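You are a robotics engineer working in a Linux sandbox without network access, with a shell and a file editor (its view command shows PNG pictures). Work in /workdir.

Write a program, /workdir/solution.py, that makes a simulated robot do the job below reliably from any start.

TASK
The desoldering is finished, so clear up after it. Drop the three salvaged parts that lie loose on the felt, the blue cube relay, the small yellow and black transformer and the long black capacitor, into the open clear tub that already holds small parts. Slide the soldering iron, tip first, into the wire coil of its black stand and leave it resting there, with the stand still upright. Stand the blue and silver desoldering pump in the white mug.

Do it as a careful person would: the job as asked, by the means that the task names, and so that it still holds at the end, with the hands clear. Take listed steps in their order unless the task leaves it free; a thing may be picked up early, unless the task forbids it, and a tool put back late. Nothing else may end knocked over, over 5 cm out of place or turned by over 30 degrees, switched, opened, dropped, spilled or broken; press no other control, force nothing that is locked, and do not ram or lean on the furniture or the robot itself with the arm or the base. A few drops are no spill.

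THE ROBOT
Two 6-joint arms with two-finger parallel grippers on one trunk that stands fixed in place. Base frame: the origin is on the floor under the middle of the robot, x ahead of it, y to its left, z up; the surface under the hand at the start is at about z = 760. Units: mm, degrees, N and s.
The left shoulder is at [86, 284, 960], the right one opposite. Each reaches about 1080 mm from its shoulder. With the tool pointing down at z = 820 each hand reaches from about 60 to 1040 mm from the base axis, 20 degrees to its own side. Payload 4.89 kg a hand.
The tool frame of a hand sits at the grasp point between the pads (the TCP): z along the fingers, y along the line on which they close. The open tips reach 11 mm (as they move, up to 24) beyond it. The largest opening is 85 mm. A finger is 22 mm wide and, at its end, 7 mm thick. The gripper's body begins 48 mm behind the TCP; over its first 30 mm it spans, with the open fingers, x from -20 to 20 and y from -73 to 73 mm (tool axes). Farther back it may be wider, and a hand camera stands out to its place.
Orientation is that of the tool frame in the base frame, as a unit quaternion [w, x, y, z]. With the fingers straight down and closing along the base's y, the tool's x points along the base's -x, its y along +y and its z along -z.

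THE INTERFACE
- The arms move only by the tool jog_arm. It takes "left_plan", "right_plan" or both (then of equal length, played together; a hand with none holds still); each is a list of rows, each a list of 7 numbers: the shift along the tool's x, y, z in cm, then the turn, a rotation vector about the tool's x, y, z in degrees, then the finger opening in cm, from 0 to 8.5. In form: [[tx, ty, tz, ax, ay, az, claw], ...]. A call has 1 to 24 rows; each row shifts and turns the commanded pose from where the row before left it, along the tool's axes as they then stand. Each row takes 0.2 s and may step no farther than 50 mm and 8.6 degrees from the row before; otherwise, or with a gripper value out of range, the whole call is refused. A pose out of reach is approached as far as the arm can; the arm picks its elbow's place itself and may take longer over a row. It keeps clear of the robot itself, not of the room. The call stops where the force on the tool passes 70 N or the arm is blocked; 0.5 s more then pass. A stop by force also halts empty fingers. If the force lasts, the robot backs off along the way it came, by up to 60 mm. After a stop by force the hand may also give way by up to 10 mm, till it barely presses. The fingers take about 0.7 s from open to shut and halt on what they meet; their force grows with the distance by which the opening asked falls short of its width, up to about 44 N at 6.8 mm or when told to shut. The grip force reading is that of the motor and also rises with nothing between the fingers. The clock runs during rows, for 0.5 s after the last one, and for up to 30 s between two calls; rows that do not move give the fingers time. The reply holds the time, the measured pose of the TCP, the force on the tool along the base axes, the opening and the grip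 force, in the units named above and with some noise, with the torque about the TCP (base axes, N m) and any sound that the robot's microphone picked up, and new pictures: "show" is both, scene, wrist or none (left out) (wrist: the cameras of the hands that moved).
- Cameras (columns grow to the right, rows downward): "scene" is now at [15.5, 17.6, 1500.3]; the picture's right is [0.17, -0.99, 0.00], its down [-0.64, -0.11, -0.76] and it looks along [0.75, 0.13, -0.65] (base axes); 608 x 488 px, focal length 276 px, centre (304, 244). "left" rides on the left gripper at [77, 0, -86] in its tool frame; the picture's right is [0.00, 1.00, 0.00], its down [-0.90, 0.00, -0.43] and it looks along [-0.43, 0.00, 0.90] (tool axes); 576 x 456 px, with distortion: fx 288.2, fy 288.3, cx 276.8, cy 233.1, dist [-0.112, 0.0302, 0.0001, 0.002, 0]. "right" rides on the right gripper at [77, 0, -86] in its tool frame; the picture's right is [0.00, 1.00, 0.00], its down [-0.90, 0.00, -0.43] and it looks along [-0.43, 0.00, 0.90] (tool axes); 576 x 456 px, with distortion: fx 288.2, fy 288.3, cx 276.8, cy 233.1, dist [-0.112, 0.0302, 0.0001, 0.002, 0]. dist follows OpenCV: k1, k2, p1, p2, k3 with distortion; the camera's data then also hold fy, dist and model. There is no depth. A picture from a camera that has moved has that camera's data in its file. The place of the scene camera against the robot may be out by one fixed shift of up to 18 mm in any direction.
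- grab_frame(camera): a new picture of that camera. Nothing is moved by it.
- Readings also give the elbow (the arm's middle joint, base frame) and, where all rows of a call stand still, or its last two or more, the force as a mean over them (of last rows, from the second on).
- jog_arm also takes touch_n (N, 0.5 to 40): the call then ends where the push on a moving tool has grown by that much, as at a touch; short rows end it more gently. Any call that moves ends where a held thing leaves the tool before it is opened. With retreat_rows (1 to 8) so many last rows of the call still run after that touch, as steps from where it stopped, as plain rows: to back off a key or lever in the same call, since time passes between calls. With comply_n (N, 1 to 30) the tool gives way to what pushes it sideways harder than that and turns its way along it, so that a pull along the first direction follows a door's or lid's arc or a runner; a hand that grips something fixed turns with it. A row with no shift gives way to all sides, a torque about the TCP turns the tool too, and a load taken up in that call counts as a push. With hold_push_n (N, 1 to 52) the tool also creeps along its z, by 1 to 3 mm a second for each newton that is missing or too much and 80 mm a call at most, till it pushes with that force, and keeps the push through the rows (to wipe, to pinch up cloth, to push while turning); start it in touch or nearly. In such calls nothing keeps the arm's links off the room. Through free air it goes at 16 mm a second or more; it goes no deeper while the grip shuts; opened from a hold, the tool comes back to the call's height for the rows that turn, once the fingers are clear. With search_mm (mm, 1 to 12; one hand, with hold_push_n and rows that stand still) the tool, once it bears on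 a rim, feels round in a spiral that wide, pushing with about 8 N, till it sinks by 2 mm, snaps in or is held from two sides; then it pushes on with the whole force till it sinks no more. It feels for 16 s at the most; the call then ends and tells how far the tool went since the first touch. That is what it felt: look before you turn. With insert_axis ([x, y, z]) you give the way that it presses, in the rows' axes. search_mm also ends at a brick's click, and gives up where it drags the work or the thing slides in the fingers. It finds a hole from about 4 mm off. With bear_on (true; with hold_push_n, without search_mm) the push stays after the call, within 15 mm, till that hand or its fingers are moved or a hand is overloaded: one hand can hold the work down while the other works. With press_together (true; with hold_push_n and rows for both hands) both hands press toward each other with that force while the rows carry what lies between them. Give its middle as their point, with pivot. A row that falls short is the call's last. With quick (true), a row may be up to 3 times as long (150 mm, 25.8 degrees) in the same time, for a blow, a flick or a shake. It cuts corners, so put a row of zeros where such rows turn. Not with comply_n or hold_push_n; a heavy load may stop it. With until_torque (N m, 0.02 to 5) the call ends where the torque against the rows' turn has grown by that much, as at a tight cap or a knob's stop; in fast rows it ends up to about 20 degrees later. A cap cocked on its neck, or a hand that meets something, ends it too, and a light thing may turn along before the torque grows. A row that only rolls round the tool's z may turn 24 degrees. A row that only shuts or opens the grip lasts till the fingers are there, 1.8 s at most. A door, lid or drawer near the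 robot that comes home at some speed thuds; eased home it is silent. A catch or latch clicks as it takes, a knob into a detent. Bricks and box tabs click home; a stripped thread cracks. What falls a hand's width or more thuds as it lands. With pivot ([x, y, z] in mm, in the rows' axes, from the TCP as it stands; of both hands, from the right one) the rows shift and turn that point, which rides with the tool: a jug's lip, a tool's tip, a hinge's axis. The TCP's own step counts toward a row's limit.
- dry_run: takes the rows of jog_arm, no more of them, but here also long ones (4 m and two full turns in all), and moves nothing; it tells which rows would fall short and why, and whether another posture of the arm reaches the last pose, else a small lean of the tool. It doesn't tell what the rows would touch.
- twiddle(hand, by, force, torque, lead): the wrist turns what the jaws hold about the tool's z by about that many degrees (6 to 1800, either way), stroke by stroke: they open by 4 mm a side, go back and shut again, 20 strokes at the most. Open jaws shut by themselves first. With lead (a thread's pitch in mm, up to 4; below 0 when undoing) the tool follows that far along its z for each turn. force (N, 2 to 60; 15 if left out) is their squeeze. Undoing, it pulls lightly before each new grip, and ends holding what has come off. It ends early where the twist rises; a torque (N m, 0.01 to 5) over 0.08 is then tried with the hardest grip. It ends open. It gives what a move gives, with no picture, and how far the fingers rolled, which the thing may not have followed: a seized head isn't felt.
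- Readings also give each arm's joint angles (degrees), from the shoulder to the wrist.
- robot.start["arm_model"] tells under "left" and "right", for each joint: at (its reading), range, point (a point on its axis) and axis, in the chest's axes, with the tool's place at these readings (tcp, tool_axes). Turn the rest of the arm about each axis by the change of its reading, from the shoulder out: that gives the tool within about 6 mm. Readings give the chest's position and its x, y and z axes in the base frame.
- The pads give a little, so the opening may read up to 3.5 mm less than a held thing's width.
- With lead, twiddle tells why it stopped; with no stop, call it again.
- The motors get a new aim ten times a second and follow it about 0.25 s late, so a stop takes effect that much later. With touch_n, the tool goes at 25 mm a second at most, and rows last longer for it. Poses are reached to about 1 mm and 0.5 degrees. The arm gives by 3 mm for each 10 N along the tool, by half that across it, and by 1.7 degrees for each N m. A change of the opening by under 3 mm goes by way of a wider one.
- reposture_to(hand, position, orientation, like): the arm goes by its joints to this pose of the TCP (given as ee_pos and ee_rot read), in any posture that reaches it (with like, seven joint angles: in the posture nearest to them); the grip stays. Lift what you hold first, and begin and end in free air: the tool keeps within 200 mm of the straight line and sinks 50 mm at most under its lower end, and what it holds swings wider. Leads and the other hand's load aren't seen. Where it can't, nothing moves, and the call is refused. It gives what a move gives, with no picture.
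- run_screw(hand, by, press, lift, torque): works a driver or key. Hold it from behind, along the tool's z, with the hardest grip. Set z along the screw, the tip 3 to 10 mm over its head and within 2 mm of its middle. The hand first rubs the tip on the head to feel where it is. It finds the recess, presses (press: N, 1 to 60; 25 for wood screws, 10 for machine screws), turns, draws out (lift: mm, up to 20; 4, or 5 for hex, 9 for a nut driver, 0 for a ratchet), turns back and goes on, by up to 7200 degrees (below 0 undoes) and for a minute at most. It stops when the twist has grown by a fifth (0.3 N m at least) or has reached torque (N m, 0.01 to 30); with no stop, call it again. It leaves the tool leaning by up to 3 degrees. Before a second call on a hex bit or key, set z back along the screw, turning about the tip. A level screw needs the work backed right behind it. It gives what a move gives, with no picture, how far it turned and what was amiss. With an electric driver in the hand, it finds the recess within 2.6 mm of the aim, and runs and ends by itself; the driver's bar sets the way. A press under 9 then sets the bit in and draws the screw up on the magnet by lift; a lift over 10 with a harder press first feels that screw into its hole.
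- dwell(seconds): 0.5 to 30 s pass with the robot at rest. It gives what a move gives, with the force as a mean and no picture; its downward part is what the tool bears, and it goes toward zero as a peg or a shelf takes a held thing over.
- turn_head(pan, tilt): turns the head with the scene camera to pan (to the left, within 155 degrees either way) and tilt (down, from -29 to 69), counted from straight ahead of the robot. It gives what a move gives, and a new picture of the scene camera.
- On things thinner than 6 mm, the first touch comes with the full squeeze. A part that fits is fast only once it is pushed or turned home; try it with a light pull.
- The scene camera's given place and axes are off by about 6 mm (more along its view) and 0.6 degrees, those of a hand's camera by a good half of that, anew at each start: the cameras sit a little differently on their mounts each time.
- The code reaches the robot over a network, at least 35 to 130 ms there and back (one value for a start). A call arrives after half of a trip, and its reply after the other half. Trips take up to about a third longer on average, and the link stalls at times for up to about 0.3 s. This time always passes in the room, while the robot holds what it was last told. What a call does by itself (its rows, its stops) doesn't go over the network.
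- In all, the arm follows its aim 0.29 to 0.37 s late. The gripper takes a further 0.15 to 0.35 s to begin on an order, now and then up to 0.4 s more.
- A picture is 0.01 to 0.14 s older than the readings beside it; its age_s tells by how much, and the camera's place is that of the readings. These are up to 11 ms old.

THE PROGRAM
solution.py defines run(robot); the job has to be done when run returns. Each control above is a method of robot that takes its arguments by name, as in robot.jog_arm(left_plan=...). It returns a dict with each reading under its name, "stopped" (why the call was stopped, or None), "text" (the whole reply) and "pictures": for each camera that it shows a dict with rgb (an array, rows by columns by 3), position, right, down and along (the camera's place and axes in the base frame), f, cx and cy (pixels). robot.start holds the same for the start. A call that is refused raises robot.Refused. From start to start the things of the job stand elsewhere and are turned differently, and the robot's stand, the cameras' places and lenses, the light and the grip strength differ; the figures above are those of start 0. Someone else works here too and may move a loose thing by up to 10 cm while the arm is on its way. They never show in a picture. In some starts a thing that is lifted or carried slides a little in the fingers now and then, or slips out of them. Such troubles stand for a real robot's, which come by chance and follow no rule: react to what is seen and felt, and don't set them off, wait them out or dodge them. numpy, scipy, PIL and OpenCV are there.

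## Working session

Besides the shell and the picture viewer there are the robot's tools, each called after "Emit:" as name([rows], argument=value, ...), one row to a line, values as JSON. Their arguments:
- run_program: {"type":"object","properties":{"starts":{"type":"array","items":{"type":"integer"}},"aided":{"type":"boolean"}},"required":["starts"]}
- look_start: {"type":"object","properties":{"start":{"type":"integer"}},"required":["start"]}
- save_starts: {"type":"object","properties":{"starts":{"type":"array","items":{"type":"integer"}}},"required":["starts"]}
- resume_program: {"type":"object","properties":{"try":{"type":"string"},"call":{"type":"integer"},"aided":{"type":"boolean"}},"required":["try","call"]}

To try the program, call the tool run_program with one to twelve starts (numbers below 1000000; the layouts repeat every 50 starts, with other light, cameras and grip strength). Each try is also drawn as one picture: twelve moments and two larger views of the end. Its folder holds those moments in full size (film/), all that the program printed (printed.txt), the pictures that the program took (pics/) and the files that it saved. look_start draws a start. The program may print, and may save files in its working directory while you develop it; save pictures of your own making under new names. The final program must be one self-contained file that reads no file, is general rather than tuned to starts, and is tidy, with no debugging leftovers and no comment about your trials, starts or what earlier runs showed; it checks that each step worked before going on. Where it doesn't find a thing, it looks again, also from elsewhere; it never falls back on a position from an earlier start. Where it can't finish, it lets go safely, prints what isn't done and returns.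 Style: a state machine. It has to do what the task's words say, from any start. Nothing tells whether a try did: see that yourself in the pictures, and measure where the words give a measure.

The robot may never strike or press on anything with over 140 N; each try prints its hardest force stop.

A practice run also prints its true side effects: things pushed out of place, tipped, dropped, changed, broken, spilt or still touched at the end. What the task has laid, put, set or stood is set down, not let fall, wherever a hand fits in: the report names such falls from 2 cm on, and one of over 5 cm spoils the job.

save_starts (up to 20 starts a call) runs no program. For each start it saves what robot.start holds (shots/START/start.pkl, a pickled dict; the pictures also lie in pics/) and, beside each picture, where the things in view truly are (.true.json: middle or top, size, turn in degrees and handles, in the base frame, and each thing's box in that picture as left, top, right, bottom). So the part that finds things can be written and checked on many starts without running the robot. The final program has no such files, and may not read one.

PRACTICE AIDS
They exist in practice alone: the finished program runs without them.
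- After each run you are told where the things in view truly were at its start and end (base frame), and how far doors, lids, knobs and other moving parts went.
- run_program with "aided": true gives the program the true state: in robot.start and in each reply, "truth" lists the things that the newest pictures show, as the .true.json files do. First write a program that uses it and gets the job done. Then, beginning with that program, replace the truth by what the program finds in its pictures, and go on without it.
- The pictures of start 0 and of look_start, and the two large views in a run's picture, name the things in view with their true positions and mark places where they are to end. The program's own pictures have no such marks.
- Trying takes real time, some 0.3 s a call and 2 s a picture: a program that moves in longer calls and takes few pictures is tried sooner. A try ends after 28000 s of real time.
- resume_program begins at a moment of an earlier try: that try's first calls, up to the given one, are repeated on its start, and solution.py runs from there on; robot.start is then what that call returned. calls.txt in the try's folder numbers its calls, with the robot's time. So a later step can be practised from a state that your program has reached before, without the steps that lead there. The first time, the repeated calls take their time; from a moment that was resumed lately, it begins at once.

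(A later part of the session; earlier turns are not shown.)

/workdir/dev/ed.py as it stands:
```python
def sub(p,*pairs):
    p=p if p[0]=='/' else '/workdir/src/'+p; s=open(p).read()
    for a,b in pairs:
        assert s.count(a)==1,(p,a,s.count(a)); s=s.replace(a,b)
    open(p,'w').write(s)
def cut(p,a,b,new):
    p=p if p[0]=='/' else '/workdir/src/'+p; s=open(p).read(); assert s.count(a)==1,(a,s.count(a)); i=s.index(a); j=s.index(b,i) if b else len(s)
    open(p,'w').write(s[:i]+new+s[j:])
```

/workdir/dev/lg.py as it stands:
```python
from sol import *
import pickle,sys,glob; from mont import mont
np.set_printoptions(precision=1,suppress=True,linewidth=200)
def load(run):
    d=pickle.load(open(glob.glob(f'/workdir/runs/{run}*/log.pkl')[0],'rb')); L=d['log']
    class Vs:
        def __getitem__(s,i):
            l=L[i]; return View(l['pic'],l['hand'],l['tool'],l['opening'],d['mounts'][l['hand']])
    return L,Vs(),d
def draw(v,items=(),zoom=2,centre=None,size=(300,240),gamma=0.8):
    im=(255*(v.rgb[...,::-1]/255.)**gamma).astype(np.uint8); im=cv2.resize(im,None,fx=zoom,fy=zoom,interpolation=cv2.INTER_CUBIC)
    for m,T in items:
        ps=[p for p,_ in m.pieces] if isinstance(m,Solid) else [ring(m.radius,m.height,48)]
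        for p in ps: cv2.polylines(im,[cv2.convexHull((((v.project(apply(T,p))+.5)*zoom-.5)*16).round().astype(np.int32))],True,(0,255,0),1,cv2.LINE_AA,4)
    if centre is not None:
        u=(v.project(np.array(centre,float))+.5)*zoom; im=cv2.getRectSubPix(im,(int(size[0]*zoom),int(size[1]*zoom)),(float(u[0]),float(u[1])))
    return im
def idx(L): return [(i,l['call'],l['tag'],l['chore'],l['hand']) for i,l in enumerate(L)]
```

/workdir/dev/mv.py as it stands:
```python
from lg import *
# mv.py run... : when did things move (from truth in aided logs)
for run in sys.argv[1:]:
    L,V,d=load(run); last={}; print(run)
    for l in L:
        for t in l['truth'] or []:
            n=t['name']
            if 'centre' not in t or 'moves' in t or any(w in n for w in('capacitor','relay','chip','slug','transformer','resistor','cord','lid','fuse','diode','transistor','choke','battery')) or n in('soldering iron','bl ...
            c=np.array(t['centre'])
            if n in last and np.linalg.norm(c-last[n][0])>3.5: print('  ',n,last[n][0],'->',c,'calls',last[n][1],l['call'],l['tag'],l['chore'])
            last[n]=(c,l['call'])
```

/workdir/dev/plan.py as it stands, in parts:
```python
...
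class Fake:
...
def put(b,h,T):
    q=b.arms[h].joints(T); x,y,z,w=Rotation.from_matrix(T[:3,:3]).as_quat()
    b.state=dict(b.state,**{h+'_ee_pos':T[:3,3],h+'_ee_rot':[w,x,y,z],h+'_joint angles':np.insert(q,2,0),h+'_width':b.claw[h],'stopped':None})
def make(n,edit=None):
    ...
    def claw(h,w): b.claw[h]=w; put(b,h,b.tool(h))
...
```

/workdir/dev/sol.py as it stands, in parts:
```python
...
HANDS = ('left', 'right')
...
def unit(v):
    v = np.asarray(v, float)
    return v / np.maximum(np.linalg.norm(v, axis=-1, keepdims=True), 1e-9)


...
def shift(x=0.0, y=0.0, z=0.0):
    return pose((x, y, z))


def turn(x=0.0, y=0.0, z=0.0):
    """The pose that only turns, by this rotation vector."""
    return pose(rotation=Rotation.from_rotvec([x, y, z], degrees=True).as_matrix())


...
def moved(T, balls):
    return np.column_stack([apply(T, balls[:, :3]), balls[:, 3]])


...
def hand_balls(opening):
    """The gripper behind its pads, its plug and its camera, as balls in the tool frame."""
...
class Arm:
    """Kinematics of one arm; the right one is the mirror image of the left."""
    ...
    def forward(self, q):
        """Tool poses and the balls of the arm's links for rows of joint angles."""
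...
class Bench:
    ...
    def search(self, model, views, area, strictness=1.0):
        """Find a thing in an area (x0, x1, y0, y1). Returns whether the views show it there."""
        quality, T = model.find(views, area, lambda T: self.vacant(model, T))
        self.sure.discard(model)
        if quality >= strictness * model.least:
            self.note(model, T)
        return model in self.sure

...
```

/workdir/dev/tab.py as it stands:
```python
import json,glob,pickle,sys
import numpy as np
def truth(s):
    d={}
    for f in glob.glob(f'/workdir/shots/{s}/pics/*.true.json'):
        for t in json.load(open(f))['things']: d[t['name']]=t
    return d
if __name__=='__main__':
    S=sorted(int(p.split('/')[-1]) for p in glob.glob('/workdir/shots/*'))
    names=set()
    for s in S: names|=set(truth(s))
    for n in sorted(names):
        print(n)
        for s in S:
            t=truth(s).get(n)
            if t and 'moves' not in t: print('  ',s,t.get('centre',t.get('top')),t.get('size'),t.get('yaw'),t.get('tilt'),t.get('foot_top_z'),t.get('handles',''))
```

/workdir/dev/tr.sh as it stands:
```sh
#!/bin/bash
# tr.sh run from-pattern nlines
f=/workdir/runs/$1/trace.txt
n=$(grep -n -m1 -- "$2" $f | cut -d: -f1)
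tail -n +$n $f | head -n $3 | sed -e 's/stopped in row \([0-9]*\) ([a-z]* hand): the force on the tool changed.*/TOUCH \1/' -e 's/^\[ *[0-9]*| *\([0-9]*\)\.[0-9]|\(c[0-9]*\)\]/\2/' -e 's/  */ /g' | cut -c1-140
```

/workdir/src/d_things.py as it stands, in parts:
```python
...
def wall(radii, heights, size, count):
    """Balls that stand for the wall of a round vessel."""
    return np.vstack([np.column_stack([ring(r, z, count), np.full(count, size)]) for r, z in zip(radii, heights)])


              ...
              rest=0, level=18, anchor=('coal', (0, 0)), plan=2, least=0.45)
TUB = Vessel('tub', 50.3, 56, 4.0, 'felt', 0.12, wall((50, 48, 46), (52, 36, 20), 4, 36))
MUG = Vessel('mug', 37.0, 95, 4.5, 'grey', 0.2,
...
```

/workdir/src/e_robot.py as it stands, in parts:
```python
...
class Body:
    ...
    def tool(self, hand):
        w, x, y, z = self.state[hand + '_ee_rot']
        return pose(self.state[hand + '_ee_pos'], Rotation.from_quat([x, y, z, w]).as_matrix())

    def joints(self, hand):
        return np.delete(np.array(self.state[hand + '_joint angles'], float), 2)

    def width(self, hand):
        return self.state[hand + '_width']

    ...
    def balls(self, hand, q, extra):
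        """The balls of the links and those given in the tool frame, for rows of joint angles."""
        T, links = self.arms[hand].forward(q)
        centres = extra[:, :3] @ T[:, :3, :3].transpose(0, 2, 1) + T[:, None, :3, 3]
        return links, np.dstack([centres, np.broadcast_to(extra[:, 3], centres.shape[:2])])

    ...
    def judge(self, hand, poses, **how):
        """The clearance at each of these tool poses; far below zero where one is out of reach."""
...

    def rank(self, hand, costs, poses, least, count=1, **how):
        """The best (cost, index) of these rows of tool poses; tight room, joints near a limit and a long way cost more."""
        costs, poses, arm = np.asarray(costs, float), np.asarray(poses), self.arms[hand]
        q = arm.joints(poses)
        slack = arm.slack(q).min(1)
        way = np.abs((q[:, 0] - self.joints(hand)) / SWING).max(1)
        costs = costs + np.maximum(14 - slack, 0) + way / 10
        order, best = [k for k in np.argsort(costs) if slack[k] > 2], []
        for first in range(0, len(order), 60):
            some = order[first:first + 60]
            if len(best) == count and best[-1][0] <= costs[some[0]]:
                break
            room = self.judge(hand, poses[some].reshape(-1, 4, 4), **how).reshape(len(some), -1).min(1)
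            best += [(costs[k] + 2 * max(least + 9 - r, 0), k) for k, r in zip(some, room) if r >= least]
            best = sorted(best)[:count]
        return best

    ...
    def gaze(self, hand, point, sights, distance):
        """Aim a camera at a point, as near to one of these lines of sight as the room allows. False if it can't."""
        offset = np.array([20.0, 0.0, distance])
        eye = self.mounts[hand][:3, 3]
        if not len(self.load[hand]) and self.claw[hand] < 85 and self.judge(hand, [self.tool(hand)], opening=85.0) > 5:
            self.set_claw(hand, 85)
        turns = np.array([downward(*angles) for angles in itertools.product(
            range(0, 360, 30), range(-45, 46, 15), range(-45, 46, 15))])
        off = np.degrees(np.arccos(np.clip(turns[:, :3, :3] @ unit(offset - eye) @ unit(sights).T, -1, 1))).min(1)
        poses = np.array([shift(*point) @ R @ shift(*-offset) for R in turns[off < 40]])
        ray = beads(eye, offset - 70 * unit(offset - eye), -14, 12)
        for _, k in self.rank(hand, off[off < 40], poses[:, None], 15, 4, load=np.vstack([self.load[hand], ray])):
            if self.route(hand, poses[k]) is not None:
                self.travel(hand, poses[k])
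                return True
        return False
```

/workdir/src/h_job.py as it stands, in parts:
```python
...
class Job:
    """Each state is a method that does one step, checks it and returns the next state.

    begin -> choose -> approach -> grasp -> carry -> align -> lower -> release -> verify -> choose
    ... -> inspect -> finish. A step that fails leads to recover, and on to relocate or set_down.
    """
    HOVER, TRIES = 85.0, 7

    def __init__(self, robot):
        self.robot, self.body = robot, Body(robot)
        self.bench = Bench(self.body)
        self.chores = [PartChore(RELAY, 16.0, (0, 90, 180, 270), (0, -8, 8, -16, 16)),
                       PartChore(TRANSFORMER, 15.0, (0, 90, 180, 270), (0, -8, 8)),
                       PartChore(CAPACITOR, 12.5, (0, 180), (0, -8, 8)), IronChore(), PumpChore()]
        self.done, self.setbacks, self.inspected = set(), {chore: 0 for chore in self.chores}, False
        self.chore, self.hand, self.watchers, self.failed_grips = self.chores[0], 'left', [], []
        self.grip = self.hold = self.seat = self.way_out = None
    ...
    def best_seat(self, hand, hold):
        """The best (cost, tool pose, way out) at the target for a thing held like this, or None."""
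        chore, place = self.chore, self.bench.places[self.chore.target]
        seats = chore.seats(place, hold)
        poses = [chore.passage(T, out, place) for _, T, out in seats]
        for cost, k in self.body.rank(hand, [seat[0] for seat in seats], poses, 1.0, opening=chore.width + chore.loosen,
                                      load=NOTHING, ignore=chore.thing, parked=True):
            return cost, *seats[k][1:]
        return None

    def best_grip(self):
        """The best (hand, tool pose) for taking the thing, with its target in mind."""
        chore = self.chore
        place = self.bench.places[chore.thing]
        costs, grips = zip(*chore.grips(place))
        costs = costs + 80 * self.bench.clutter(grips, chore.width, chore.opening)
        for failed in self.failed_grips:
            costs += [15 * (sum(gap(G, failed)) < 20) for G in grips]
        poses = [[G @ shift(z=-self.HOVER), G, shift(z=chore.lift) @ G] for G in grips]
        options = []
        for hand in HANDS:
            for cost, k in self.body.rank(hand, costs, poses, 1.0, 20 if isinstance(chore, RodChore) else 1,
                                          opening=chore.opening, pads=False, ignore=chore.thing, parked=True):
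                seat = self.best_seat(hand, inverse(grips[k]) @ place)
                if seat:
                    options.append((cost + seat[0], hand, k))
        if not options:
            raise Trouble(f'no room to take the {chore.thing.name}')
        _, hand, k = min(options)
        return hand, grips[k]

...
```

```bash
cd /workdir && dev/tr.sh 025_start8 "APPROACH relay" 40 | grep -v "RECOVER\|RELOC" | head -24; cat dev/hm.py; cd dev; python - <<'E'
from lg import *
L,V,d=load('025_start8'); H=d['height']
print('y   ',*[f'{-900+8*j:3d}' for j in range(146,168)])
for i in range(28,82,4): print(200+8*i,'',*[f'{H[i,j]:3.0f}' for j in range(146,168)])
E
```

```text
c36 APPROACH relay
c36 !! Trouble('no room to take the relay')
c40 gaze left True [-11.6 -24.2 323.7]
c41 find relay 0.89 [505.3 320.4 57.6] err [ 0.3 0.4 -0.4] tilt 0
c41 APPROACH relay
c41 !! Trouble('no room to take the relay')
c43 gaze left True [-11.5 -24.9 322.8]
c44 find relay 0.89 [505.3 320.6 57.6] err [ 0.3 0.6 -0.4] tilt 0
c44 APPROACH relay
c44 !! Trouble('no room to take the relay')
c46 gaze left True [-11.2 -26.3 321.8]
c47 find relay 0.89 [505.5 320.5 60. ] err [0.5 0.5 2. ] tilt 0
c47 APPROACH relay
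c47 best_grip left [498.9 309.1 788.6] yaw 60 pitch 32 roll 0
c50 track relay 0.94 err [0.3 0.8 0.8] tilt 0
c50 best_grip left [498.5 309.6 788.6] yaw 59 pitch 32 roll 0
c51 GRASP relay
c53 track relay 0.98 err [-0. -0.3 0.8] tilt 0
c54 jog left [498.9 308.4 788.4] F [ 0.4 -0.3 0.1] w 31.6 
c55 track relay 0.99 err [-0.3 -0.5 0.8] tilt 0
c57 set_claw left 0 -> 15.1
c58 CARRY relay
c61 carry seat [672.8 302.8 825.3] z [-1. 6. -7.9]
c61 ALIGN relay
from lg import *
from tab import truth
def cab(t):
    c=t['black speaker cabinet']; return apply(shift(*c['centre'][:2],TABLE)@turn(z=c['yaw']),box((-125,125),(-163.5,163.5),[0]))[[0,1,3,2]]
if __name__=='__main__':
  ims=[]
  for r in sys.argv[1:]:
    L,V,d=load(r); vs=[V[i] for i,l in enumerate(L) if l['tag']=='begin']
    R=Room(); R.carve(vs); Z=4
    h=R.height[::-1,::-1]; im=cv2.applyColorMap((np.sqrt(h/392)*255).astype(np.uint8),cv2.COLORMAP_JET)
    g=floor_grid(R.X0-4,R.X1-4,R.Y0-4,R.Y1-4,TABLE,8/Z)
    rgb,_=from_above(vs,[v.rgb[...,::-1].copy() for v in vs],g)
    a=cv2.resize(im,None,fx=Z,fy=Z,interpolation=0); b=cv2.resize(rgb[::-1,::-1].astype(np.uint8),a.shape[1::-1]).copy()
    P=cab(truth(int(r.split('start')[1])%50)); px=np.c_[(g[0,-1,1]-P[:,1])*Z/8,(g[-1,0,0]-P[:,0])*Z/8].round().astype(np.int32)
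    for i in (a,b): cv2.polylines(i,[px],True,(255,255,255),1)
    ims.append(np.hstack([a[:,:700],b[:,:700]]))
  cv2.imwrite('/workdir/view/a.png',np.vstack(ims))
y    268 276 284 292 300 308 316 324 332 340 348 356 364 372 380 388 396 404 412 420 428 436
424    0   0   0   0   0   0   0   0   0   0   0   0   0   0   0   0   0   0   0   0   0   0
456    0   0   0   0   0   0   0   0   0   0   0   0   0   0   0   0 392 392 392 392 392 392
488    0   0   0   0   0   0   0   0   0   0   0   0   0   0   0   0 392 392 392 392 392 392
520    0   0   0   0   0   0   0   0   0   0   0   0   0   0   0   0 392 392 392 392 392 392
552    0   0   0   0   0   0   0   0   0   0   0   0   0   0   0   0 392 392 392 392 392 392
584    0   0   0   0   0   0   0   0   0   0   0   0   0   0   0   0 392 392 392 392 392 392
616    0   0   0   0   0   0   0   0   0   0   0   0   0   0   0   0 392 392 392 392 392 392
648    0   0   0   0   0   0   0   0   0   0   0   0   0   0   0   0 392 392 392 392 392 392
680    0   0   0  40  48  40  40  32   0   0   0   0   0   0   0   0 392 392 392 392 392 392
712    0   0   0   0   0   0   0   0   0   0   0   0   0   0   0   0 392 392 392 392 392 392
744    0   0   0   0   0   0   0   0   0   0   0   0   0   0   0   0 392 392 392 392 392 392
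776    0   0   0   0   0   0   0   0   0   0   0   0   0   0   0   0   0   0   0   0   0   0
808  120 120 112 104  96  88   0   0   0   0   0   0   0   0   0   0   0   0   0   0   0   0
840   96 104 104  96  96  88  80   0   0   0   0   0   0   0   0   0   0   0   0   0   0   0
```

```bash
cd /workdir && python - <<'E'
import sys; sys.path.insert(0,'dev')
from ed import *
sub('d_things.py',("0.12, wall((50, 48, 46), (52, 36, 20), 4, 36))","0.12,\n             np.vstack([wall((50, 48, 46), (52, 36, 20), 4, 36), [(0, 0, -26, 40)]]))"))
sub('e_robot.py',
('''    def rank(self, hand, costs, poses, least, count=1, **how):
        """The best (cost, index) of these rows of tool poses; tight room, joints near a limit and a long way cost more."""''',
'''    def rank(self, hand, costs, poses, least, count=1, **how):
        """The best (cost, index) of these rows of tool poses; tight room, tight joints and a long way cost more."""'''),
("            best += [(costs[k] + 2 * max(least + 9 - r, 0), k) for k, r in zip(some, room) if r >= least]\n",
 "            extra = np.interp(room - least, (0, 6, 15), (170, 18, 0))\n            best += [(costs[k] + e, k) for k, e, r in zip(some, extra, room) if r >= least]\n"),
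("poses[:, None], 15, 4, load","poses[:, None], 12, 4, load"),
("offset - 70 * unit(offset - eye), -14, 12)","offset - 70 * unit(offset - eye), -15, 12)"))
sub('h_job.py',("poses, 1.0, opening=chore.width + chore.loosen,","poses, self.TIGHTEST, opening=chore.width + chore.loosen,"),
("costs, poses, 1.0, 20 if","costs, poses, self.TIGHTEST, 20 if"),
("    HOVER, TRIES = 85.0, 7\n","    HOVER, TRIES = 85.0, 7\n    TIGHTEST = -5.0  # The room's model has more than this to spare; it is used up only as a last resort.\n"))
E
python dev/build.py dev/trace.py; for r in 3 0 13; do grep -c "!!" runs/025_start$r/trace.txt; grep -h "cord F\|feel_in False" runs/025_start$r/trace.txt | cut -c1-100; done; cd dev; python mv.py 025_start3 025_start0 025_start8 025_start13
```

```text
0
[ 395|327.1|c127]   cord F(side,back,up) [  5.  -3. -89.]
0
[ 351|297.6|c122]   cord F(side,back,up) [  1.  -0. -95.]
0
[ 353|297.9|c115]   cord F(side,back,up) [  1.  -6. -83.]
025_start3
025_start0
025_start8
   soldering iron stand [699. -42. 818.] -> [704. -43. 818.] calls 116 123 align iron
025_start13
```

Emit:
run_program(starts=[8,18,20,29,28,12], aided=true)

```text
start 8: the program ran to its end; ended at 578 s after 248 calls; force stops 0; side effects: none; picture: runs/026_start8/film.png
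truly, at the start (base frame, mm): small yellow transformer middle [570.0, 180.0, 768.0], turned -90.0 degrees; clear parts tub middle [672.0, 308.0, 788.0], turned 34.0 degrees; blue relay middle [505.0, 320.0, 767.0], turned 58.0 degrees; long black capacitor middle [470.0, 170.0, 766.0], turned -90.0 degrees; soldering iron middle [517.0, -135.0, 771.0], turned 55.0 degrees; iron stand coil top [696.0, -27.0, 803.0], turned -117.0 degrees; blue desoldering pump middle [529.0, 71.0, 770.0], turned 0.0 degrees; mug middle [698.0, 161.0, 807.0], turned -40.0 degrees; soldering iron stand middle [699.0, -42.0, 818.0], turned -117.0 degrees; black speaker cabinet middle [611.0, 528.0, 945.0], turned -90.0 degrees; rosin lump middle [568.0, 300.0, 764.0], turned -90.0 degrees; soldering iron heat dial middle [550.0, -88.0, 780.0], turned to 150.0 degrees (shut 0.0, open 250.0); black capacitor middle [643.0, 309.0, 770.0], turned 159.0 degrees; soldering iron cord middle [563.0, -270.0, 766.0]; black transistor middle [649.0, 293.0, 766.0], turned 84.0 degrees; dark purple capacitor middle [668.0, 316.0, 770.0], turned 84.0 degrees
truly, at the end (base frame, mm): clear parts tub middle [672.0, 308.0, 788.0], turned 34.0 degrees; long black capacitor middle [678.0, 299.0, 770.0], turned 110.0 degrees; soldering iron middle [786.0, -64.0, 903.0], turned -23.0 degrees; iron stand coil top [700.0, -28.0, 803.0], turned -113.0 degrees; blue desoldering pump middle [682.0, 195.0, 856.0], turned 98.0 degrees; mug middle [698.0, 161.0, 807.0], turned -40.0 degrees; soldering iron stand middle [704.0, -43.0, 818.0], turned -113.0 degrees; black speaker cabinet middle [611.0, 528.0, 945.0], turned -90.0 degrees; penlight battery middle [450.0, -470.0, 767.0], turned -90.0 degrees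; penlight battery middle [490.0, -470.0, 767.0], turned -82.0 degrees
truly, parts that move: soldering iron heat dial turns from 0 (shut) to 250 (open) degrees: 150 at the start, 150 to 150 on the way, 150 at the end; brass wool slides from 0 (shut) to 14 (open) mm: -0 at the start, -0 to -0 on the way, -0 at the end; desoldering pump release button slides from 0 (shut) to 3 (open) mm: -0 at the start, -0 to -0 on the way, -0 at the end; desoldering pump plunger slides from 0 (shut) to 48 (open) mm: 45 at the start, 45 to 45 on the way, 45 at the end; tweezers leg turns from 0 (shut) to 5 (open) degrees: -0 at the start, -0 to -0 on the way, -0 at the end
grasp: the iron has moved
lower: the iron did not come to bear in the stand
lower: the iron did not come to bear in the stand

start 18: the program ran to its end; ended at 437 s after 167 calls; force stops 0; side effects: none; picture: runs/026_start18/film.png
truly, at the start (base frame, mm): small yellow transformer middle [670.0, 180.0, 768.0], turned -90.0 degrees; clear parts tub middle [795.0, 300.0, 788.0], turned -48.0 degrees; blue relay middle [567.0, 270.0, 767.0], turned -161.0 degrees; long black capacitor middle [570.0, 170.0, 766.0], turned -90.0 degrees; soldering iron middle [614.0, -135.0, 771.0], turned 73.0 degrees; iron stand coil top [796.0, -27.0, 803.0], turned -117.0 degrees; blue desoldering pump middle [630.0, 86.0, 770.0], turned -2.0 degrees; mug middle [953.0, 116.0, 807.0], turned -179.0 degrees; soldering iron stand middle [799.0, -42.0, 818.0], turned -117.0 degrees; black speaker cabinet middle [711.0, 528.0, 945.0], turned -90.0 degrees; rosin lump middle [668.0, 300.0, 764.0], turned -90.0 degrees; soldering iron heat dial middle [631.0, -81.0, 780.0], turned to 150.0 degrees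 (shut 0.0, open 250.0); desoldering pump release button middle [626.0, 100.0, 770.0], slid to -0.0 (shut 0.0, open 3.0); soldering iron cord middle [646.0, -251.0, 766.0]; desoldering pump plunger middle [666.0, 88.0, 771.0], slid to 45.0 (shut 0.0, open 48.0); black capacitor middle [792.0, 329.0, 770.0], turned 77.0 degrees
truly, at the end (base frame, mm): small yellow transformer middle [812.0, 324.0, 771.0], turned -127.0 degrees; clear parts tub middle [795.0, 300.0, 788.0], turned -48.0 degrees; blue relay middle [823.0, 301.0, 772.0], turned -142.0 degrees; long black capacitor middle [783.0, 296.0, 770.0], turned -146.0 degrees; soldering iron middle [888.0, -60.0, 903.0], turned -21.0 degrees; iron stand coil top [801.0, -25.0, 803.0], turned -112.0 degrees; blue desoldering pump middle [991.0, 129.0, 856.0], turned 31.0 degrees; mug middle [953.0, 116.0, 807.0], turned -179.0 degrees; soldering iron stand middle [806.0, -40.0, 818.0], turned -112.0 degrees; black speaker cabinet middle [711.0, 528.0, 945.0], turned -90.0 degrees
truly, parts that move: soldering iron heat dial turns from 0 (shut) to 250 (open) degrees: 150 at the start, 150 to 150 on the way, 150 at the end; desoldering pump release button slides from 0 (shut) to 3 (open) mm: -0 at the start, -0 to -0 on the way, -0 at the end; desoldering pump plunger slides from 0 (shut) to 48 (open) mm: 45 at the start, 45 to 45 on the way, 45 at the end; brass wool slides from 0 (shut) to 14 (open) mm: -0 at the start, -0 to -0 on the way, -0 at the end; tweezers leg turns from 0 (shut) to 5 (open) degrees: -0 at the start, -0 to -0 on the way, -0 at the end

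start 20: the program ran to its end; ended at 415 s after 170 calls; force stops 0; side effects: none; picture: runs/026_start20/film.png
truly, at the start (base frame, mm): small yellow transformer middle [780.0, -80.0, 768.0], turned 90.0 degrees; clear parts tub middle [675.0, -160.0, 788.0], turned -135.0 degrees; blue relay middle [661.0, -253.0, 767.0], turned -54.0 degrees; long black capacitor middle [880.0, -70.0, 766.0], turned 90.0 degrees; soldering iron middle [865.0, 192.0, 771.0], turned -30.0 degrees; iron stand coil top [654.0, 127.0, 803.0], turned 63.0 degrees; blue desoldering pump middle [821.0, 29.0, 770.0], turned 179.0 degrees; mug middle [519.0, -15.0, 807.0], turned -155.0 degrees; soldering iron stand middle [651.0, 142.0, 818.0], turned 63.0 degrees; black speaker cabinet middle [739.0, -427.0, 945.0], turned 90.0 degrees; lid middle [515.0, -180.0, 812.0], turned 90.0 degrees; brass wool middle [635.0, 300.0, 781.0], slid to -0.0 (shut 0.0, open 14.0); brass wool tip cleaner middle [635.0, 300.0, 775.0], turned 90.0 degrees; lidded spare tub middle [515.0, -180.0, 787.0], turned 90.0 degrees; pale yellow disc capacitor middle [663.0, -178.0, 776.0], turned -116.0 degrees; dark green capacitor middle [671.0, -191.0, 770.0], turned -135.0 degrees
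truly, at the end (base frame, mm): small yellow transformer middle [677.0, -162.0, 785.0], turned 111.0 degrees; clear parts tub middle [675.0, -160.0, 788.0], turned -135.0 degrees; blue relay middle [667.0, -145.0, 772.0], turned -9.0 degrees; long black capacitor middle [683.0, -182.0, 782.0], turned 49.0 degrees; soldering iron middle [572.0, 169.0, 903.0], turned 154.0 degrees; iron stand coil top [656.0, 127.0, 803.0], turned 63.0 degrees; blue desoldering pump middle [528.0, 16.0, 856.0], turned 107.0 degrees; mug middle [519.0, -15.0, 807.0], turned -155.0 degrees; soldering iron stand middle [652.0, 142.0, 818.0], turned 63.0 degrees; lid middle [270.0, -695.0, 970.0], turned 120.0 degrees; blue box capacitor middle [367.0, 352.0, 770.0], turned 90.0 degrees; soldering iron cord middle [569.0, 441.0, 815.0]; black relay middle [362.0, 327.0, 771.0], turned 90.0 degrees; yellow taped choke middle [334.0, 310.0, 770.0], turned 90.0 degrees; sponge middle [510.0, -400.0, 776.0]; brown can capacitor middle [310.0, 308.0, 770.0], turned 90.0 degrees
truly, parts that move: brass wool slides from 0 (shut) to 14 (open) mm: -0 at the start, -0 to -0 on the way, -0 at the end; desoldering pump plunger slides from 0 (shut) to 48 (open) mm: 45 at the start, 45 to 45 on the way, 45 at the end; soldering iron heat dial turns from 0 (shut) to 250 (open) degrees: 150 at the start, 150 to 150 on the way, 150 at the end; desoldering pump release button slides from 0 (shut) to 3 (open) mm: -0 at the start, -0 to -0 on the way, -0 at the end; tweezers leg turns from 0 (shut) to 5 (open) degrees: -0 at the start, -0 to -0 on the way, -0 at the end; left bench drawer slides from 0 (shut) to 320 (open) mm: 92 at the start, 92 to 92 on the way, 92 at the end

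start 29: the program ran to its end; ended at 397 s after 162 calls; force stops 0; side effects: none; picture: runs/026_start29/film.png
truly, at the start (base frame, mm): small yellow transformer middle [670.0, 230.0, 768.0], turned -90.0 degrees; clear parts tub middle [776.0, 347.0, 788.0], turned -77.0 degrees; blue relay middle [639.0, 155.0, 767.0], turned -3.0 degrees; long black capacitor middle [570.0, 220.0, 766.0], turned -90.0 degrees; soldering iron middle [576.0, -131.0, 771.0], turned -103.0 degrees; iron stand coil top [796.0, 23.0, 803.0], turned -117.0 degrees; blue desoldering pump middle [629.0, 121.0, 770.0], turned -1.0 degrees; mug middle [896.0, 214.0, 807.0], turned 5.0 degrees; soldering iron stand middle [799.0, 8.0, 818.0], turned -117.0 degrees; black speaker cabinet middle [711.0, 577.0, 945.0], turned -90.0 degrees; rosin lump middle [668.0, 350.0, 764.0], turned -90.0 degrees; desoldering pump release button middle [624.0, 121.0, 784.0], slid to -0.0 (shut 0.0, open 3.0); desoldering pump plunger middle [665.0, 120.0, 774.0], slid to 45.0 (shut 0.0, open 48.0); pale yellow disc capacitor middle [786.0, 327.0, 776.0], turned -57.0 degrees; dark purple capacitor middle [785.0, 347.0, 770.0], turned -27.0 degrees; dark grey inductor middle [784.0, 327.0, 769.0], turned -77.0 degrees
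truly, at the end (base frame, mm): small yellow transformer middle [762.0, 331.0, 774.0], turned -110.0 degrees; clear parts tub middle [776.0, 347.0, 788.0], turned -76.0 degrees; blue relay middle [769.0, 357.0, 771.0], turned -25.0 degrees; long black capacitor middle [782.0, 368.0, 784.0], turned -7.0 degrees; soldering iron middle [880.0, -19.0, 902.0], turned -27.0 degrees; iron stand coil top [795.0, 24.0, 803.0], turned -117.0 degrees; blue desoldering pump middle [888.0, 234.0, 856.0], turned 66.0 degrees; mug middle [896.0, 214.0, 807.0], turned 5.0 degrees; soldering iron stand middle [799.0, 9.0, 818.0], turned -117.0 degrees; black speaker cabinet middle [711.0, 577.0, 945.0], turned -90.0 degrees
truly, parts that move: desoldering pump release button slides from 0 (shut) to 3 (open) mm: -0 at the start, -0 to -0 on the way, -0 at the end; desoldering pump plunger slides from 0 (shut) to 48 (open) mm: 45 at the start, 45 to 45 on the way, 45 at the end; soldering iron heat dial turns from 0 (shut) to 250 (open) degrees: 150 at the start, 150 to 150 on the way, 150 at the end; brass wool slides from 0 (shut) to 14 (open) mm: -0 at the start, -0 to -0 on the way, -0 at the end; tweezers leg turns from 0 (shut) to 5 (open) degrees: -0 at the start, -0 to -0 on the way, -0 at the end; left bench drawer slides from 0 (shut) to 320 (open) mm: 92 at the start, 92 to 92 on the way, 92 at the end

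start 28: the program ran to its end; ended at 764 s after 315 calls; force stops 0; side effects: none; picture: runs/026_start28/film.png
truly, at the start (base frame, mm): small yellow transformer middle [570.0, 180.0, 768.0], turned -90.0 degrees; clear parts tub middle [469.0, 271.0, 788.0], turned -131.0 degrees; blue relay middle [694.0, 340.0, 767.0], turned 17.0 degrees; long black capacitor middle [470.0, 170.0, 766.0], turned -90.0 degrees; soldering iron middle [518.0, -208.0, 771.0], turned 23.0 degrees; iron stand coil top [696.0, -27.0, 803.0], turned -117.0 degrees; blue desoldering pump middle [529.0, 71.0, 770.0], turned -1.0 degrees; mug middle [794.0, 128.0, 807.0], turned 93.0 degrees; soldering iron stand middle [699.0, -42.0, 818.0], turned -117.0 degrees; black speaker cabinet middle [611.0, 527.0, 945.0], turned -90.0 degrees; soldering iron heat dial middle [570.0, -186.0, 780.0], turned to 150.0 degrees (shut 0.0, open 250.0); brass wool middle [715.0, -200.0, 781.0], slid to -0.0 (shut 0.0, open 14.0); brass wool tip cleaner middle [715.0, -200.0, 775.0], turned -90.0 degrees; desoldering pump release button middle [524.0, 71.0, 784.0], slid to -0.0 (shut 0.0, open 3.0); desoldering pump plunger middle [565.0, 70.0, 774.0], slid to 45.0 (shut 0.0, open 48.0); soldering iron cord middle [703.0, -345.0, 773.0]
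truly, at the end (base frame, mm): small yellow transformer middle [474.0, 258.0, 781.0], turned -112.0 degrees; clear parts tub middle [469.0, 271.0, 788.0], turned -131.0 degrees; blue relay middle [464.0, 280.0, 771.0], turned 16.0 degrees; long black capacitor middle [474.0, 248.0, 789.0], turned 177.0 degrees; soldering iron middle [778.0, -68.0, 903.0], turned -27.0 degrees; iron stand coil top [694.0, -26.0, 803.0], turned -117.0 degrees; blue desoldering pump middle [741.0, 157.0, 856.0], turned -29.0 degrees; mug middle [716.0, 186.0, 807.0], turned 103.0 degrees; soldering iron stand middle [698.0, -41.0, 818.0], turned -117.0 degrees; black speaker cabinet middle [611.0, 527.0, 945.0], turned -90.0 degrees; penlight battery middle [450.0, -470.0, 767.0], turned -90.0 degrees; penlight battery middle [490.0, -470.0, 767.0], turned -82.0 degrees; black transistor middle [487.0, 292.0, 766.0], turned -80.0 degrees; dark purple capacitor middle [474.0, 265.0, 770.0], turned -81.0 degrees; black capacitor middle [497.0, 278.0, 770.0], turned -5.0 degrees
truly, parts that move: soldering iron heat dial turns from 0 (shut) to 250 (open) degrees: 150 at the start, 150 to 150 on the way, 150 at the end; brass wool slides from 0 (shut) to 14 (open) mm: -0 at the start, -0 to -0 on the way, -0 at the end; desoldering pump release button slides from 0 (shut) to 3 (open) mm: -0 at the start, -0 to -0 on the way, -0 at the end; desoldering pump plunger slides from 0 (shut) to 48 (open) mm: 45 at the start, 45 to 45 on the way, 45 at the end; tweezers leg turns from 0 (shut) to 5 (open) degrees: -0 at the start, -0 to -0 on the way, -0 at the end; left bench drawer slides from 0 (shut) to 320 (open) mm: 92 at the start, 92 to 92 on the way, 92 at the end
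grasp: the fingers met something on the way to the relay
grasp: the fingers met something on the way to the relay
grasp: the iron has moved
lower: the iron did not come to bear in the stand
lower: the iron did not come to bear in the stand
lower: the iron did not come to bear in the stand
align: the pump is not in line with the mug

start 12: the program ran to its end; ended at 572 s after 256 calls; force stops 0; side effects: none; picture: runs/026_start12/film.png
truly, at the start (base frame, mm): small yellow transformer middle [620.0, 180.0, 768.0], turned -90.0 degrees; clear parts tub middle [755.0, 297.0, 788.0], turned -160.0 degrees; long black capacitor middle [520.0, 170.0, 766.0], turned -90.0 degrees; soldering iron middle [595.0, -316.0, 771.0], turned 10.0 degrees; iron stand coil top [746.0, -27.0, 803.0], turned -117.0 degrees; blue desoldering pump middle [579.0, 71.0, 770.0], turned -1.0 degrees; mug middle [840.0, 174.0, 807.0], turned -1.0 degrees; soldering iron stand middle [749.0, -42.0, 818.0], turned -117.0 degrees; black speaker cabinet middle [661.0, 528.0, 945.0], turned -90.0 degrees; rosin lump middle [618.0, 300.0, 764.0], turned -90.0 degrees; desoldering pump release button middle [574.0, 71.0, 784.0], slid to -0.0 (shut 0.0, open 3.0); desoldering pump plunger middle [615.0, 70.0, 774.0], slid to 45.0 (shut 0.0, open 48.0); dark purple capacitor middle [756.0, 288.0, 770.0], turned -110.0 degrees; small black capacitor middle [756.0, 318.0, 769.0], turned -165.0 degrees; small yellow capacitor middle [765.0, 323.0, 766.0], turned -153.0 degrees; black capacitor middle [783.0, 289.0, 770.0], turned -35.0 degrees
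truly, at the end (base frame, mm): small yellow transformer middle [777.0, 315.0, 775.0], turned -61.0 degrees; clear parts tub middle [754.0, 297.0, 788.0], turned -161.0 degrees; blue relay middle [759.0, 311.0, 771.0], turned -25.0 degrees; long black capacitor middle [768.0, 313.0, 786.0], turned -49.0 degrees; soldering iron middle [829.0, -69.0, 902.0], turned -27.0 degrees; iron stand coil top [745.0, -26.0, 803.0], turned -117.0 degrees; blue desoldering pump middle [841.0, 160.0, 857.0], turned -29.0 degrees; mug middle [840.0, 174.0, 807.0], turned 0.0 degrees; soldering iron stand middle [748.0, -41.0, 818.0], turned -117.0 degrees; black speaker cabinet middle [661.0, 528.0, 945.0], turned -90.0 degrees; penlight battery middle [500.0, -470.0, 767.0], turned -90.0 degrees; penlight battery middle [540.0, -470.0, 767.0], turned -82.0 degrees
truly, parts that move: desoldering pump release button slides from 0 (shut) to 3 (open) mm: -0 at the start, -0 to -0 on the way, -0 at the end; desoldering pump plunger slides from 0 (shut) to 48 (open) mm: 45 at the start, 45 to 45 on the way, 45 at the end; brass wool slides from 0 (shut) to 14 (open) mm: -0 at the start, -0 to -0 on the way, -0 at the end; soldering iron heat dial turns from 0 (shut) to 250 (open) degrees: 150 at the start, 150 to 150 on the way, 150 at the end; tweezers leg turns from 0 (shut) to 5 (open) degrees: -0 at the start, -0 to -0 on the way, -0 at the end; left bench drawer slides from 0 (shut) to 320 (open) mm: 92 at the start, 92 to 92 on the way, 92 at the end
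grasp: the fingers met something on the way to the iron
grasp: the fingers met something on the way to the iron
grasp: the fingers met something on the way to the iron
grasp: the fingers met something on the way to the iron
grasp: the fingers met something on the way to the iron
grasp: the fingers met something on the way to the iron
grasp: the pump is not in the hand
```

```bash
cd /workdir && dev/tr.sh 026_start8 "APPROACH iron" 75 | grep -v "gaze\|RECOVER" | cut -c1-110
```

```text
c102 APPROACH iron
c102 best_grip right [ 531.8 -114. 787.5] yaw -125 pitch 42 roll 0
c108 track iron 0.87 err [-0.7 -0.3 0.3 -0.1] tilt 1
c108 best_grip right [ 531.3 -114. 787.5] yaw -125 pitch 42 roll 0
c109 GRASP iron
c111 track iron 0.61 err [-0.3 -0.3 0.3 -0.1] tilt 1
c112 jog right [ 533.1 -114.8 786.4] F [ 0.4 -0.5 -0.4] w 39.8 
c113 track iron 0.10 err [-0.2 0.6 0.3 0.3] tilt 1
c113 !! Trouble('the iron has moved')
c115 RELOCATE iron
c118 find iron 0.81 [ 447.7 -233.4 54.9] err [-0.1 0.3 0.3 -0.1] tilt 1
c118 APPROACH iron
c118 best_grip right [ 522.3 -126.9 788.6] yaw -125 pitch 30 roll 0
c121 track iron 0.87 err [-0.5 -0.2 0.3 -0.1] tilt 1
c121 best_grip right [ 522. -127.4 788.6] yaw -125 pitch 30 roll 0
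c122 GRASP iron
c124 track iron 0.90 err [-0. 0.3 0.3 -0.1] tilt 1
c125 jog right [ 522.1 -128.7 789.2] F [-0.1 1.1 0.3] w 40.6 
c126 track iron 0.75 err [-0.5 0.3 0.3 0. ] tilt 1
c128 set_claw right 0 -> 18.4
c129 CARRY iron
c132 carry seat [764.7 -62.2 927.4] z [ 3.3 -1.7 -9.3]
c132 ALIGN iron
c137 measure_hold tip [106.4 0. 78.9] axis [-29.4] err [-1. 0.4 -0.2 -0.5] tilt 51
c137 track stand 0.85 err [-0.1 -1.7 0.2] tilt 0
c140 measure_hold tip [106.4 0. 78.9] axis [-29.4] err [-1.1 0.6 0.4 0.3] tilt 51
c140 track stand 0.85 err [-0.5 -0.4 -0.8] tilt 0
c141 LOWER iron
c142 cord F(side,back,up) [ 13. -2. -83.]
c143 jog right [792.6 -68. 958.1] F [-0.4 0.3 -1.8] w 18.4 
c145 measure_hold tip [105.6 0. 80.9] axis [-30.1] err [-1.3 0.3 -1.3 0.3] tilt 52
c145 track stand 0.83 err [-0.2 0.7 -0.8] tilt 0
c148 measure_hold tip [105.6 0. 80.9] axis [-30.1] err [-1.2 0.3 -1.3 0.3] tilt 52
c148 track stand 0.83 err [-0.2 0.7 -0.8] tilt 0
c151 measure_hold tip [105.6 0. 80.9] axis [-30.1] err [-1.2 0.3 -1.3 0.3] tilt 52
c151 track stand 0.83 err [-0.2 0.7 -0.8] tilt 0
c154 measure_hold tip [105.6 0. 80.9] axis [-30.1] err [-1.2 0.3 -1.3 0.3] tilt 52
c154 track stand 0.83 err [-0.2 0.7 -0.8] tilt 0
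c156 !! Trouble('the iron did not come to bear in the stand')
c156 RELOCATE iron
c159 find stand 0.85 [ 692.4 -38.8 -113.5] err [-0.2 -1. -0.5] tilt 0
c159 CARRY iron
c162 carry seat [771.1 -59.3 928.3] z [ 3.4 -1.5 -9.3]
c162 ALIGN iron
c167 measure_hold tip [106.3 0. 80.7] axis [-30.] err [-1.1 0.5 -1.2 -0.4] tilt 50
c167 track stand 0.85 err [ 0.5 -1. -0.5] tilt 0
c168 LOWER iron
c169 cord F(side,back,up) [ 7. -4. -79.]
c170 jog right [791.8 -67.6 956.4] F [ 0.2 -0.5 -1. ] w 18.4 
c172 measure_hold tip [104.7 0. 82.8] axis [-30.7] err [-0.8 0.6 -1.7 -0.2] tilt 51
c172 track stand 0.82 err [-0.8 -0.1 -0.3] tilt 0
c175 measure_hold tip [104.7 0. 82.8] axis [-30.7] err [-0.8 0.5 -0.8 -0.2] tilt 51
c175 track stand 0.82 err [-0.8 -0.1 -0.3] tilt 0
c178 measure_hold tip [104.7 0. 82.8] axis [-30.7] err [-0.8 0.5 -0.8 -0.2] tilt 51
c178 track stand 0.82 err [-0.8 -0.1 -0.3] tilt 0
c181 measure_hold tip [104.7 0. 82.8] axis [-30.7] err [-0.8 0.5 -0.8 -0.2] tilt 51
c181 track stand 0.83 err [-0.8 -0.1 -0.3] tilt 0
c183 !! Trouble('the iron did not come to bear in the stand')
c183 RELOCATE iron
c187 find stand 0.85 [ 693.2 -38.5 -113.3] err [ 0.6 -0.7 -0.3] tilt 0
c187 CARRY iron
c190 carry seat [771.6 -58.7 929.1] z [ 3.3 -1.4 -9.3]
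c190 ALIGN iron
c196 measure_hold tip [106.1 0. 80. ] axis [-29.5] err [-0.8 0.7 -1.1 -0.3] tilt 50
c196 track stand 0.80 err [ 2. 2.4 -1.4] tilt 0
c197 LOWER iron
```

```bash
cd /workdir/dev && python - <<'E'
from lg import *
L,V,d=load('026_start8')
for j in d['jog']:
    if j['call'] in (139,143,146,149,152,155): print(j['call'],j['hand'],len(j['rows']),np.array(j['rows']).sum(0)[:6]*(10,10,10,1,1,1),np.array(j['pos']),j['f'],np.array(j['q']))
print([j['text'][:420] for j in d['jog'] if j['call']==149][0])
print([(l['call'],l['hand'],l['tool'][:3,3]) for l in L if l['call'] in (144,145)])
E
```

```text
143 right 14 [58.6 -0.  32.5 -0.1  0.3 -0. ] [792.6 -68.  958.1] [-0.4  0.3 -1.8] [ 20.9  40.8   0.   68.5 125.8 105.9  42.3]
146 right 1 [12.6  0.5  6.5 -0.1  0.9 -0. ] [792.7 -68.  958.1] [ 0.5  0.2 -0.4] [ 20.9  40.8   0.   68.5 125.8 105.9  42.3]
149 right 1 [12.6  0.4  6.5 -0.1  0.9 -0. ] [792.7 -68.  958.1] [ 0.1 -0.4 -0.8] [ 20.9  40.8   0.   68.5 125.8 105.9  42.3]
152 right 1 [12.6  0.4  6.5 -0.1  0.9 -0. ] [792.7 -68.  958.1] [-0.5  0.1 -0.9] [ 20.9  40.8   0.   68.5 125.8 105.9  42.3]
155 right 1 [12.6  0.4  6.5 -0.1  0.9 -0. ] [792.7 -68.  958.1] [ 0.2 -0.4 -1.9] [ 20.9  40.8   0.   68.5 125.8 105.9  42.3]
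time_s: 341.4
left_ee_pos: [657.8, 64.2, 1012.5]
left_ee_rot: [-0.219, 0.873, 0.135, 0.415]
left_contact_force: [0.4, 0.2, 0.4]
left_ft_torque: [0.01, 0.01, 0.02]
left_width: 85.4
left_grip_force: 0.1
left_joint angles: [35.4, 30.5, 0.0, 93.5, 148.7, 142.0, -139.2]
left_elbow: [231.2, 286.4, 1327.2]
right_ee_pos: [792.7, -68.0, 958.1]
right_ee_rot: [0.193, 0.202, 0.959, -0.041]
right_contact_force: [0.1, -0.4, -0.8]

[(144, 'right', array([792.6, -68. , 958.1])), (145, 'left', array([ 657.8,   64.2, 1012.5]))]
```

```bash
cd /workdir/dev && python - <<'E'
from lg import *
L,V,d=load('026_start8')
print([j['text'][420:] for j in d['jog'] if j['call']==149][0][-620:])
import plan
J=plan.make(8); b=J.body
for l in L:
    if l['call'] in (144,145): b.claw[l['hand']]=l['opening']; plan.put(b,l['hand'],l['tool'])
A=[np.vstack([x[0] for x in b.balls(h,b.joints(h)[None],hand_balls(b.width(h)))]) for h in HANDS]
D=np.linalg.norm(A[0][:,None,:3]-A[1][None,:,:3],axis=-1)-A[0][:,None,3]-A[1][None,:,3]
i,j=np.unravel_index(D.argmin(),D.shape); print(D.min(),i,j,A[0][i],A[1][j],len(A[0]))
for r in ('026_start28','026_start12','026_start18','026_start20','026_start29','025_start0','025_start3','025_start13'):
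    L,V,d=load(r); print(r,[(j['call'],[x for x in j['text'].split('\n') if 'short' in x or 'reach' in x or 'itself' in x][0][:90]) for j in d['jog'] if any(w in j['text'] for w in('short','reach','itself'))][:4])
E
```

```text
right_ft_torque: [0.03, 0.02, -0.01]
right_width: 18.4
right_grip_force: 27.1
right_joint angles: [20.9, 40.8, 0.0, 68.5, 125.8, 105.9, 42.3]
right_elbow: [315.8, -314.9, 1283.1]
right hand out of reach, approached as far as the arm can: row 1 (row 1: the arm would meet the other arm; short by 15.0 mm and 1.0 degrees)
right joints allow a turn about the tool's z of: [130.0, -210.0]
chest position: [-0.1, -0.1, 960.0]
chest axes: [[1.0, 0.0, 0.0], [0.0, 1.0, 0.0], [0.0, 0.0, 1.0]]
head pan, tilt: [15.2, 49.0]
-9.854827973443008 31 25 [ 526.  -34. 1124.   44.] [ 591.  -74. 1144.   45.] 57
026_start28 [(153, 'left hand out of reach, approached as far as the arm can: row 15 (row 15: the arm would me'), (159, 'right hand out of reach, approached as far as the arm can: row 11 (row 11: the arm would m'), (162, 'right hand out of reach, approached as far as the arm can: row 1 (row 1: the arm would mee'), (165, 'right hand out of reach, approached as far as the arm can: row 1 (row 1: the arm would mee')]
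026_start12 []
026_start18 []
026_start20 []
026_start29 []
025_start0 []
025_start3 []
025_start13 []
```

```bash
cd /workdir && dev/tr.sh 026_start8 "ALIGN iron" 4; cd dev; python - <<'E'
from lg import *
L,V,d=load('026_start8')
for j in d['jog']:
    if 129<=j['call']<=135: print(j['call'],j['hand'],len(j['rows']),np.array(j['pos']),np.array(j['q']),[x[:150] for x in j['text'].split('\n') if 'reach' in x])
import plan
J=plan.make(8); b=J.body
for l in L:
    if l['call'] in (136,137): b.claw[l['hand']]=l['opening']; plan.put(b,l['hand'],l['tool'])
print(b.judge('left',[b.tool('left')]))
for l in L:
    if l['call'] in (144,145): b.claw[l['hand']]=l['opening']; plan.put(b,l['hand'],l['tool'])
print(b.judge('left',[b.tool('left')]))
E
```

```text
c132 ALIGN iron
c135 gaze left True [-89.9 80.8 242.5]
c137 measure_hold tip [106.4 0. 78.9] axis [-29.4] err [-1. 0.4 -0.2 -0.5] tilt 51
c137 track stand 0.85 err [-0.1 -1.7 0.2] tilt 0
129 right 8 [ 522.  -125.   897.7] [ 24.9  29.6   0.   87.3  90.1 104.5 -26.9] []
130 right 16 [683.  -95.  953.6] [ 21.8  34.9   0.   72.  102.3 105.2   9.6] []
131 right 15 [ 812.8  -90.6 1040.5] [ 18.8  39.4   0.   58.1 113.5 105.5  43.9] []
132 right 3 [ 814.5  -90.1 1002.2] [ 18.8  40.7   0.   61.6 118.3 105.5  43.8] []
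133 left 18 [315.8 360.3 965.3] [  9.9 -15.9   0.  131.9  97.1 119.5 -56.8] []
134 left 18 [442.9 160.5 920.8] [  42.3   16.6    0.   122.7  131.5  145.5 -117.1] ["left hand out of reach, approached as far as the arm can: row 15 (row 15: the arm would meet the robot's body; short by 26.0 mm and 7.0 degrees)"]
135 left 17 [ 658.    64.2 1012.5] [  35.4   30.6    0.    93.5  148.5  142.  -139.1] []
[9.]
[-36.]
```

```bash
cd /workdir/dev && cat > t21.py <<'E'
from lg import *
import os,re
for f in sorted(glob.glob('/workdir/runs/*/log.pkl')):
    d=pickle.load(open(f,'rb')); last={}
    for j in d.get('jog',[]):
        h=j['hand']; A=Arm(h)
        m=[x for x in j['text'].split('\n') if 'out of reach' in x]
        if m and h in last and 'other arm' not in m[0]:
            T=A.forward(np.delete(np.array(last[h]),2)[None])[0][0]; k=int(re.search(r'row (\d+)',m[0]).group(1))
            for r in j['rows'][:k]: T=T@shift(*np.array(r[:3])*10)@turn(*r[3:6])
            q=A.joints(T); links=A.forward(q[None])[1][0]; hb=moved(T,hand_balls(j['w'])); B=np.vstack([links,hb])
            i=10+np.argmin(np.hypot(B[10:,0],B[10:,1])-B[10:,3]); i2=10+np.argmin(B[10:,0]-B[10:,3])
            print(f.split('/')[-2],j['call'],h,q.round(),m[0].split('(row')[-1][:70],'|',i,B[i].round(),i2,B[i2].round())
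        last[h]=j['q']
E
python t21.py; grep -n "arm would\|short" -i ../runs/026_start28/calls.txt | head -3
```

```text
Traceback (most recent call last):
  File "/workdir/dev/t21.py", line 5, in <module>
    for j in d.get('jog',[]):
             ^^^^^
AttributeError: 'list' object has no attribute 'get'
```

```bash
cd /workdir/dev && sed -i "s|glob.glob('/workdir/runs/\*/log.pkl')|glob.glob('/workdir/runs/02[3-9]*/log.pkl')|" t21.py && python t21.py
```

```text
026_start28 153 left [  44.   18.  123.  135.  147. -122.]  15: the arm would meet the robot's body; short by 18.0 mm and 5.0 deg | 25 [ 218.   79. 1062.   45.] 10 [ 151.  321. 1363.   45.]
026_start28 180 left [  45.   19.  122.  134.  147. -121.]  15: the arm would meet the robot's body; short by 18.0 mm and 5.0 deg | 25 [ 218.   76. 1061.   45.] 10 [ 153.  319. 1362.   45.]
026_start28 198 left [  45.   18.  123.  135.  147. -121.]  15: the arm would meet the robot's body; short by 19.0 mm and 6.0 deg | 25 [ 216.   78. 1062.   45.] 10 [ 151.  321. 1363.   45.]
026_start8 134 left [  46.   19.  122.  135.  148. -124.]  15: the arm would meet the robot's body; short by 26.0 mm and 7.0 deg | 25 [ 213.   72. 1057.   45.] 10 [ 154.  314. 1361.   45.]
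026_start8 164 left [  44.   19.  122.  134.  147. -121.]  15: the arm would meet the robot's body; short by 13.0 mm and 4.0 deg | 25 [ 222.   77. 1062.   45.] 10 [ 154.  319. 1362.   45.]
```

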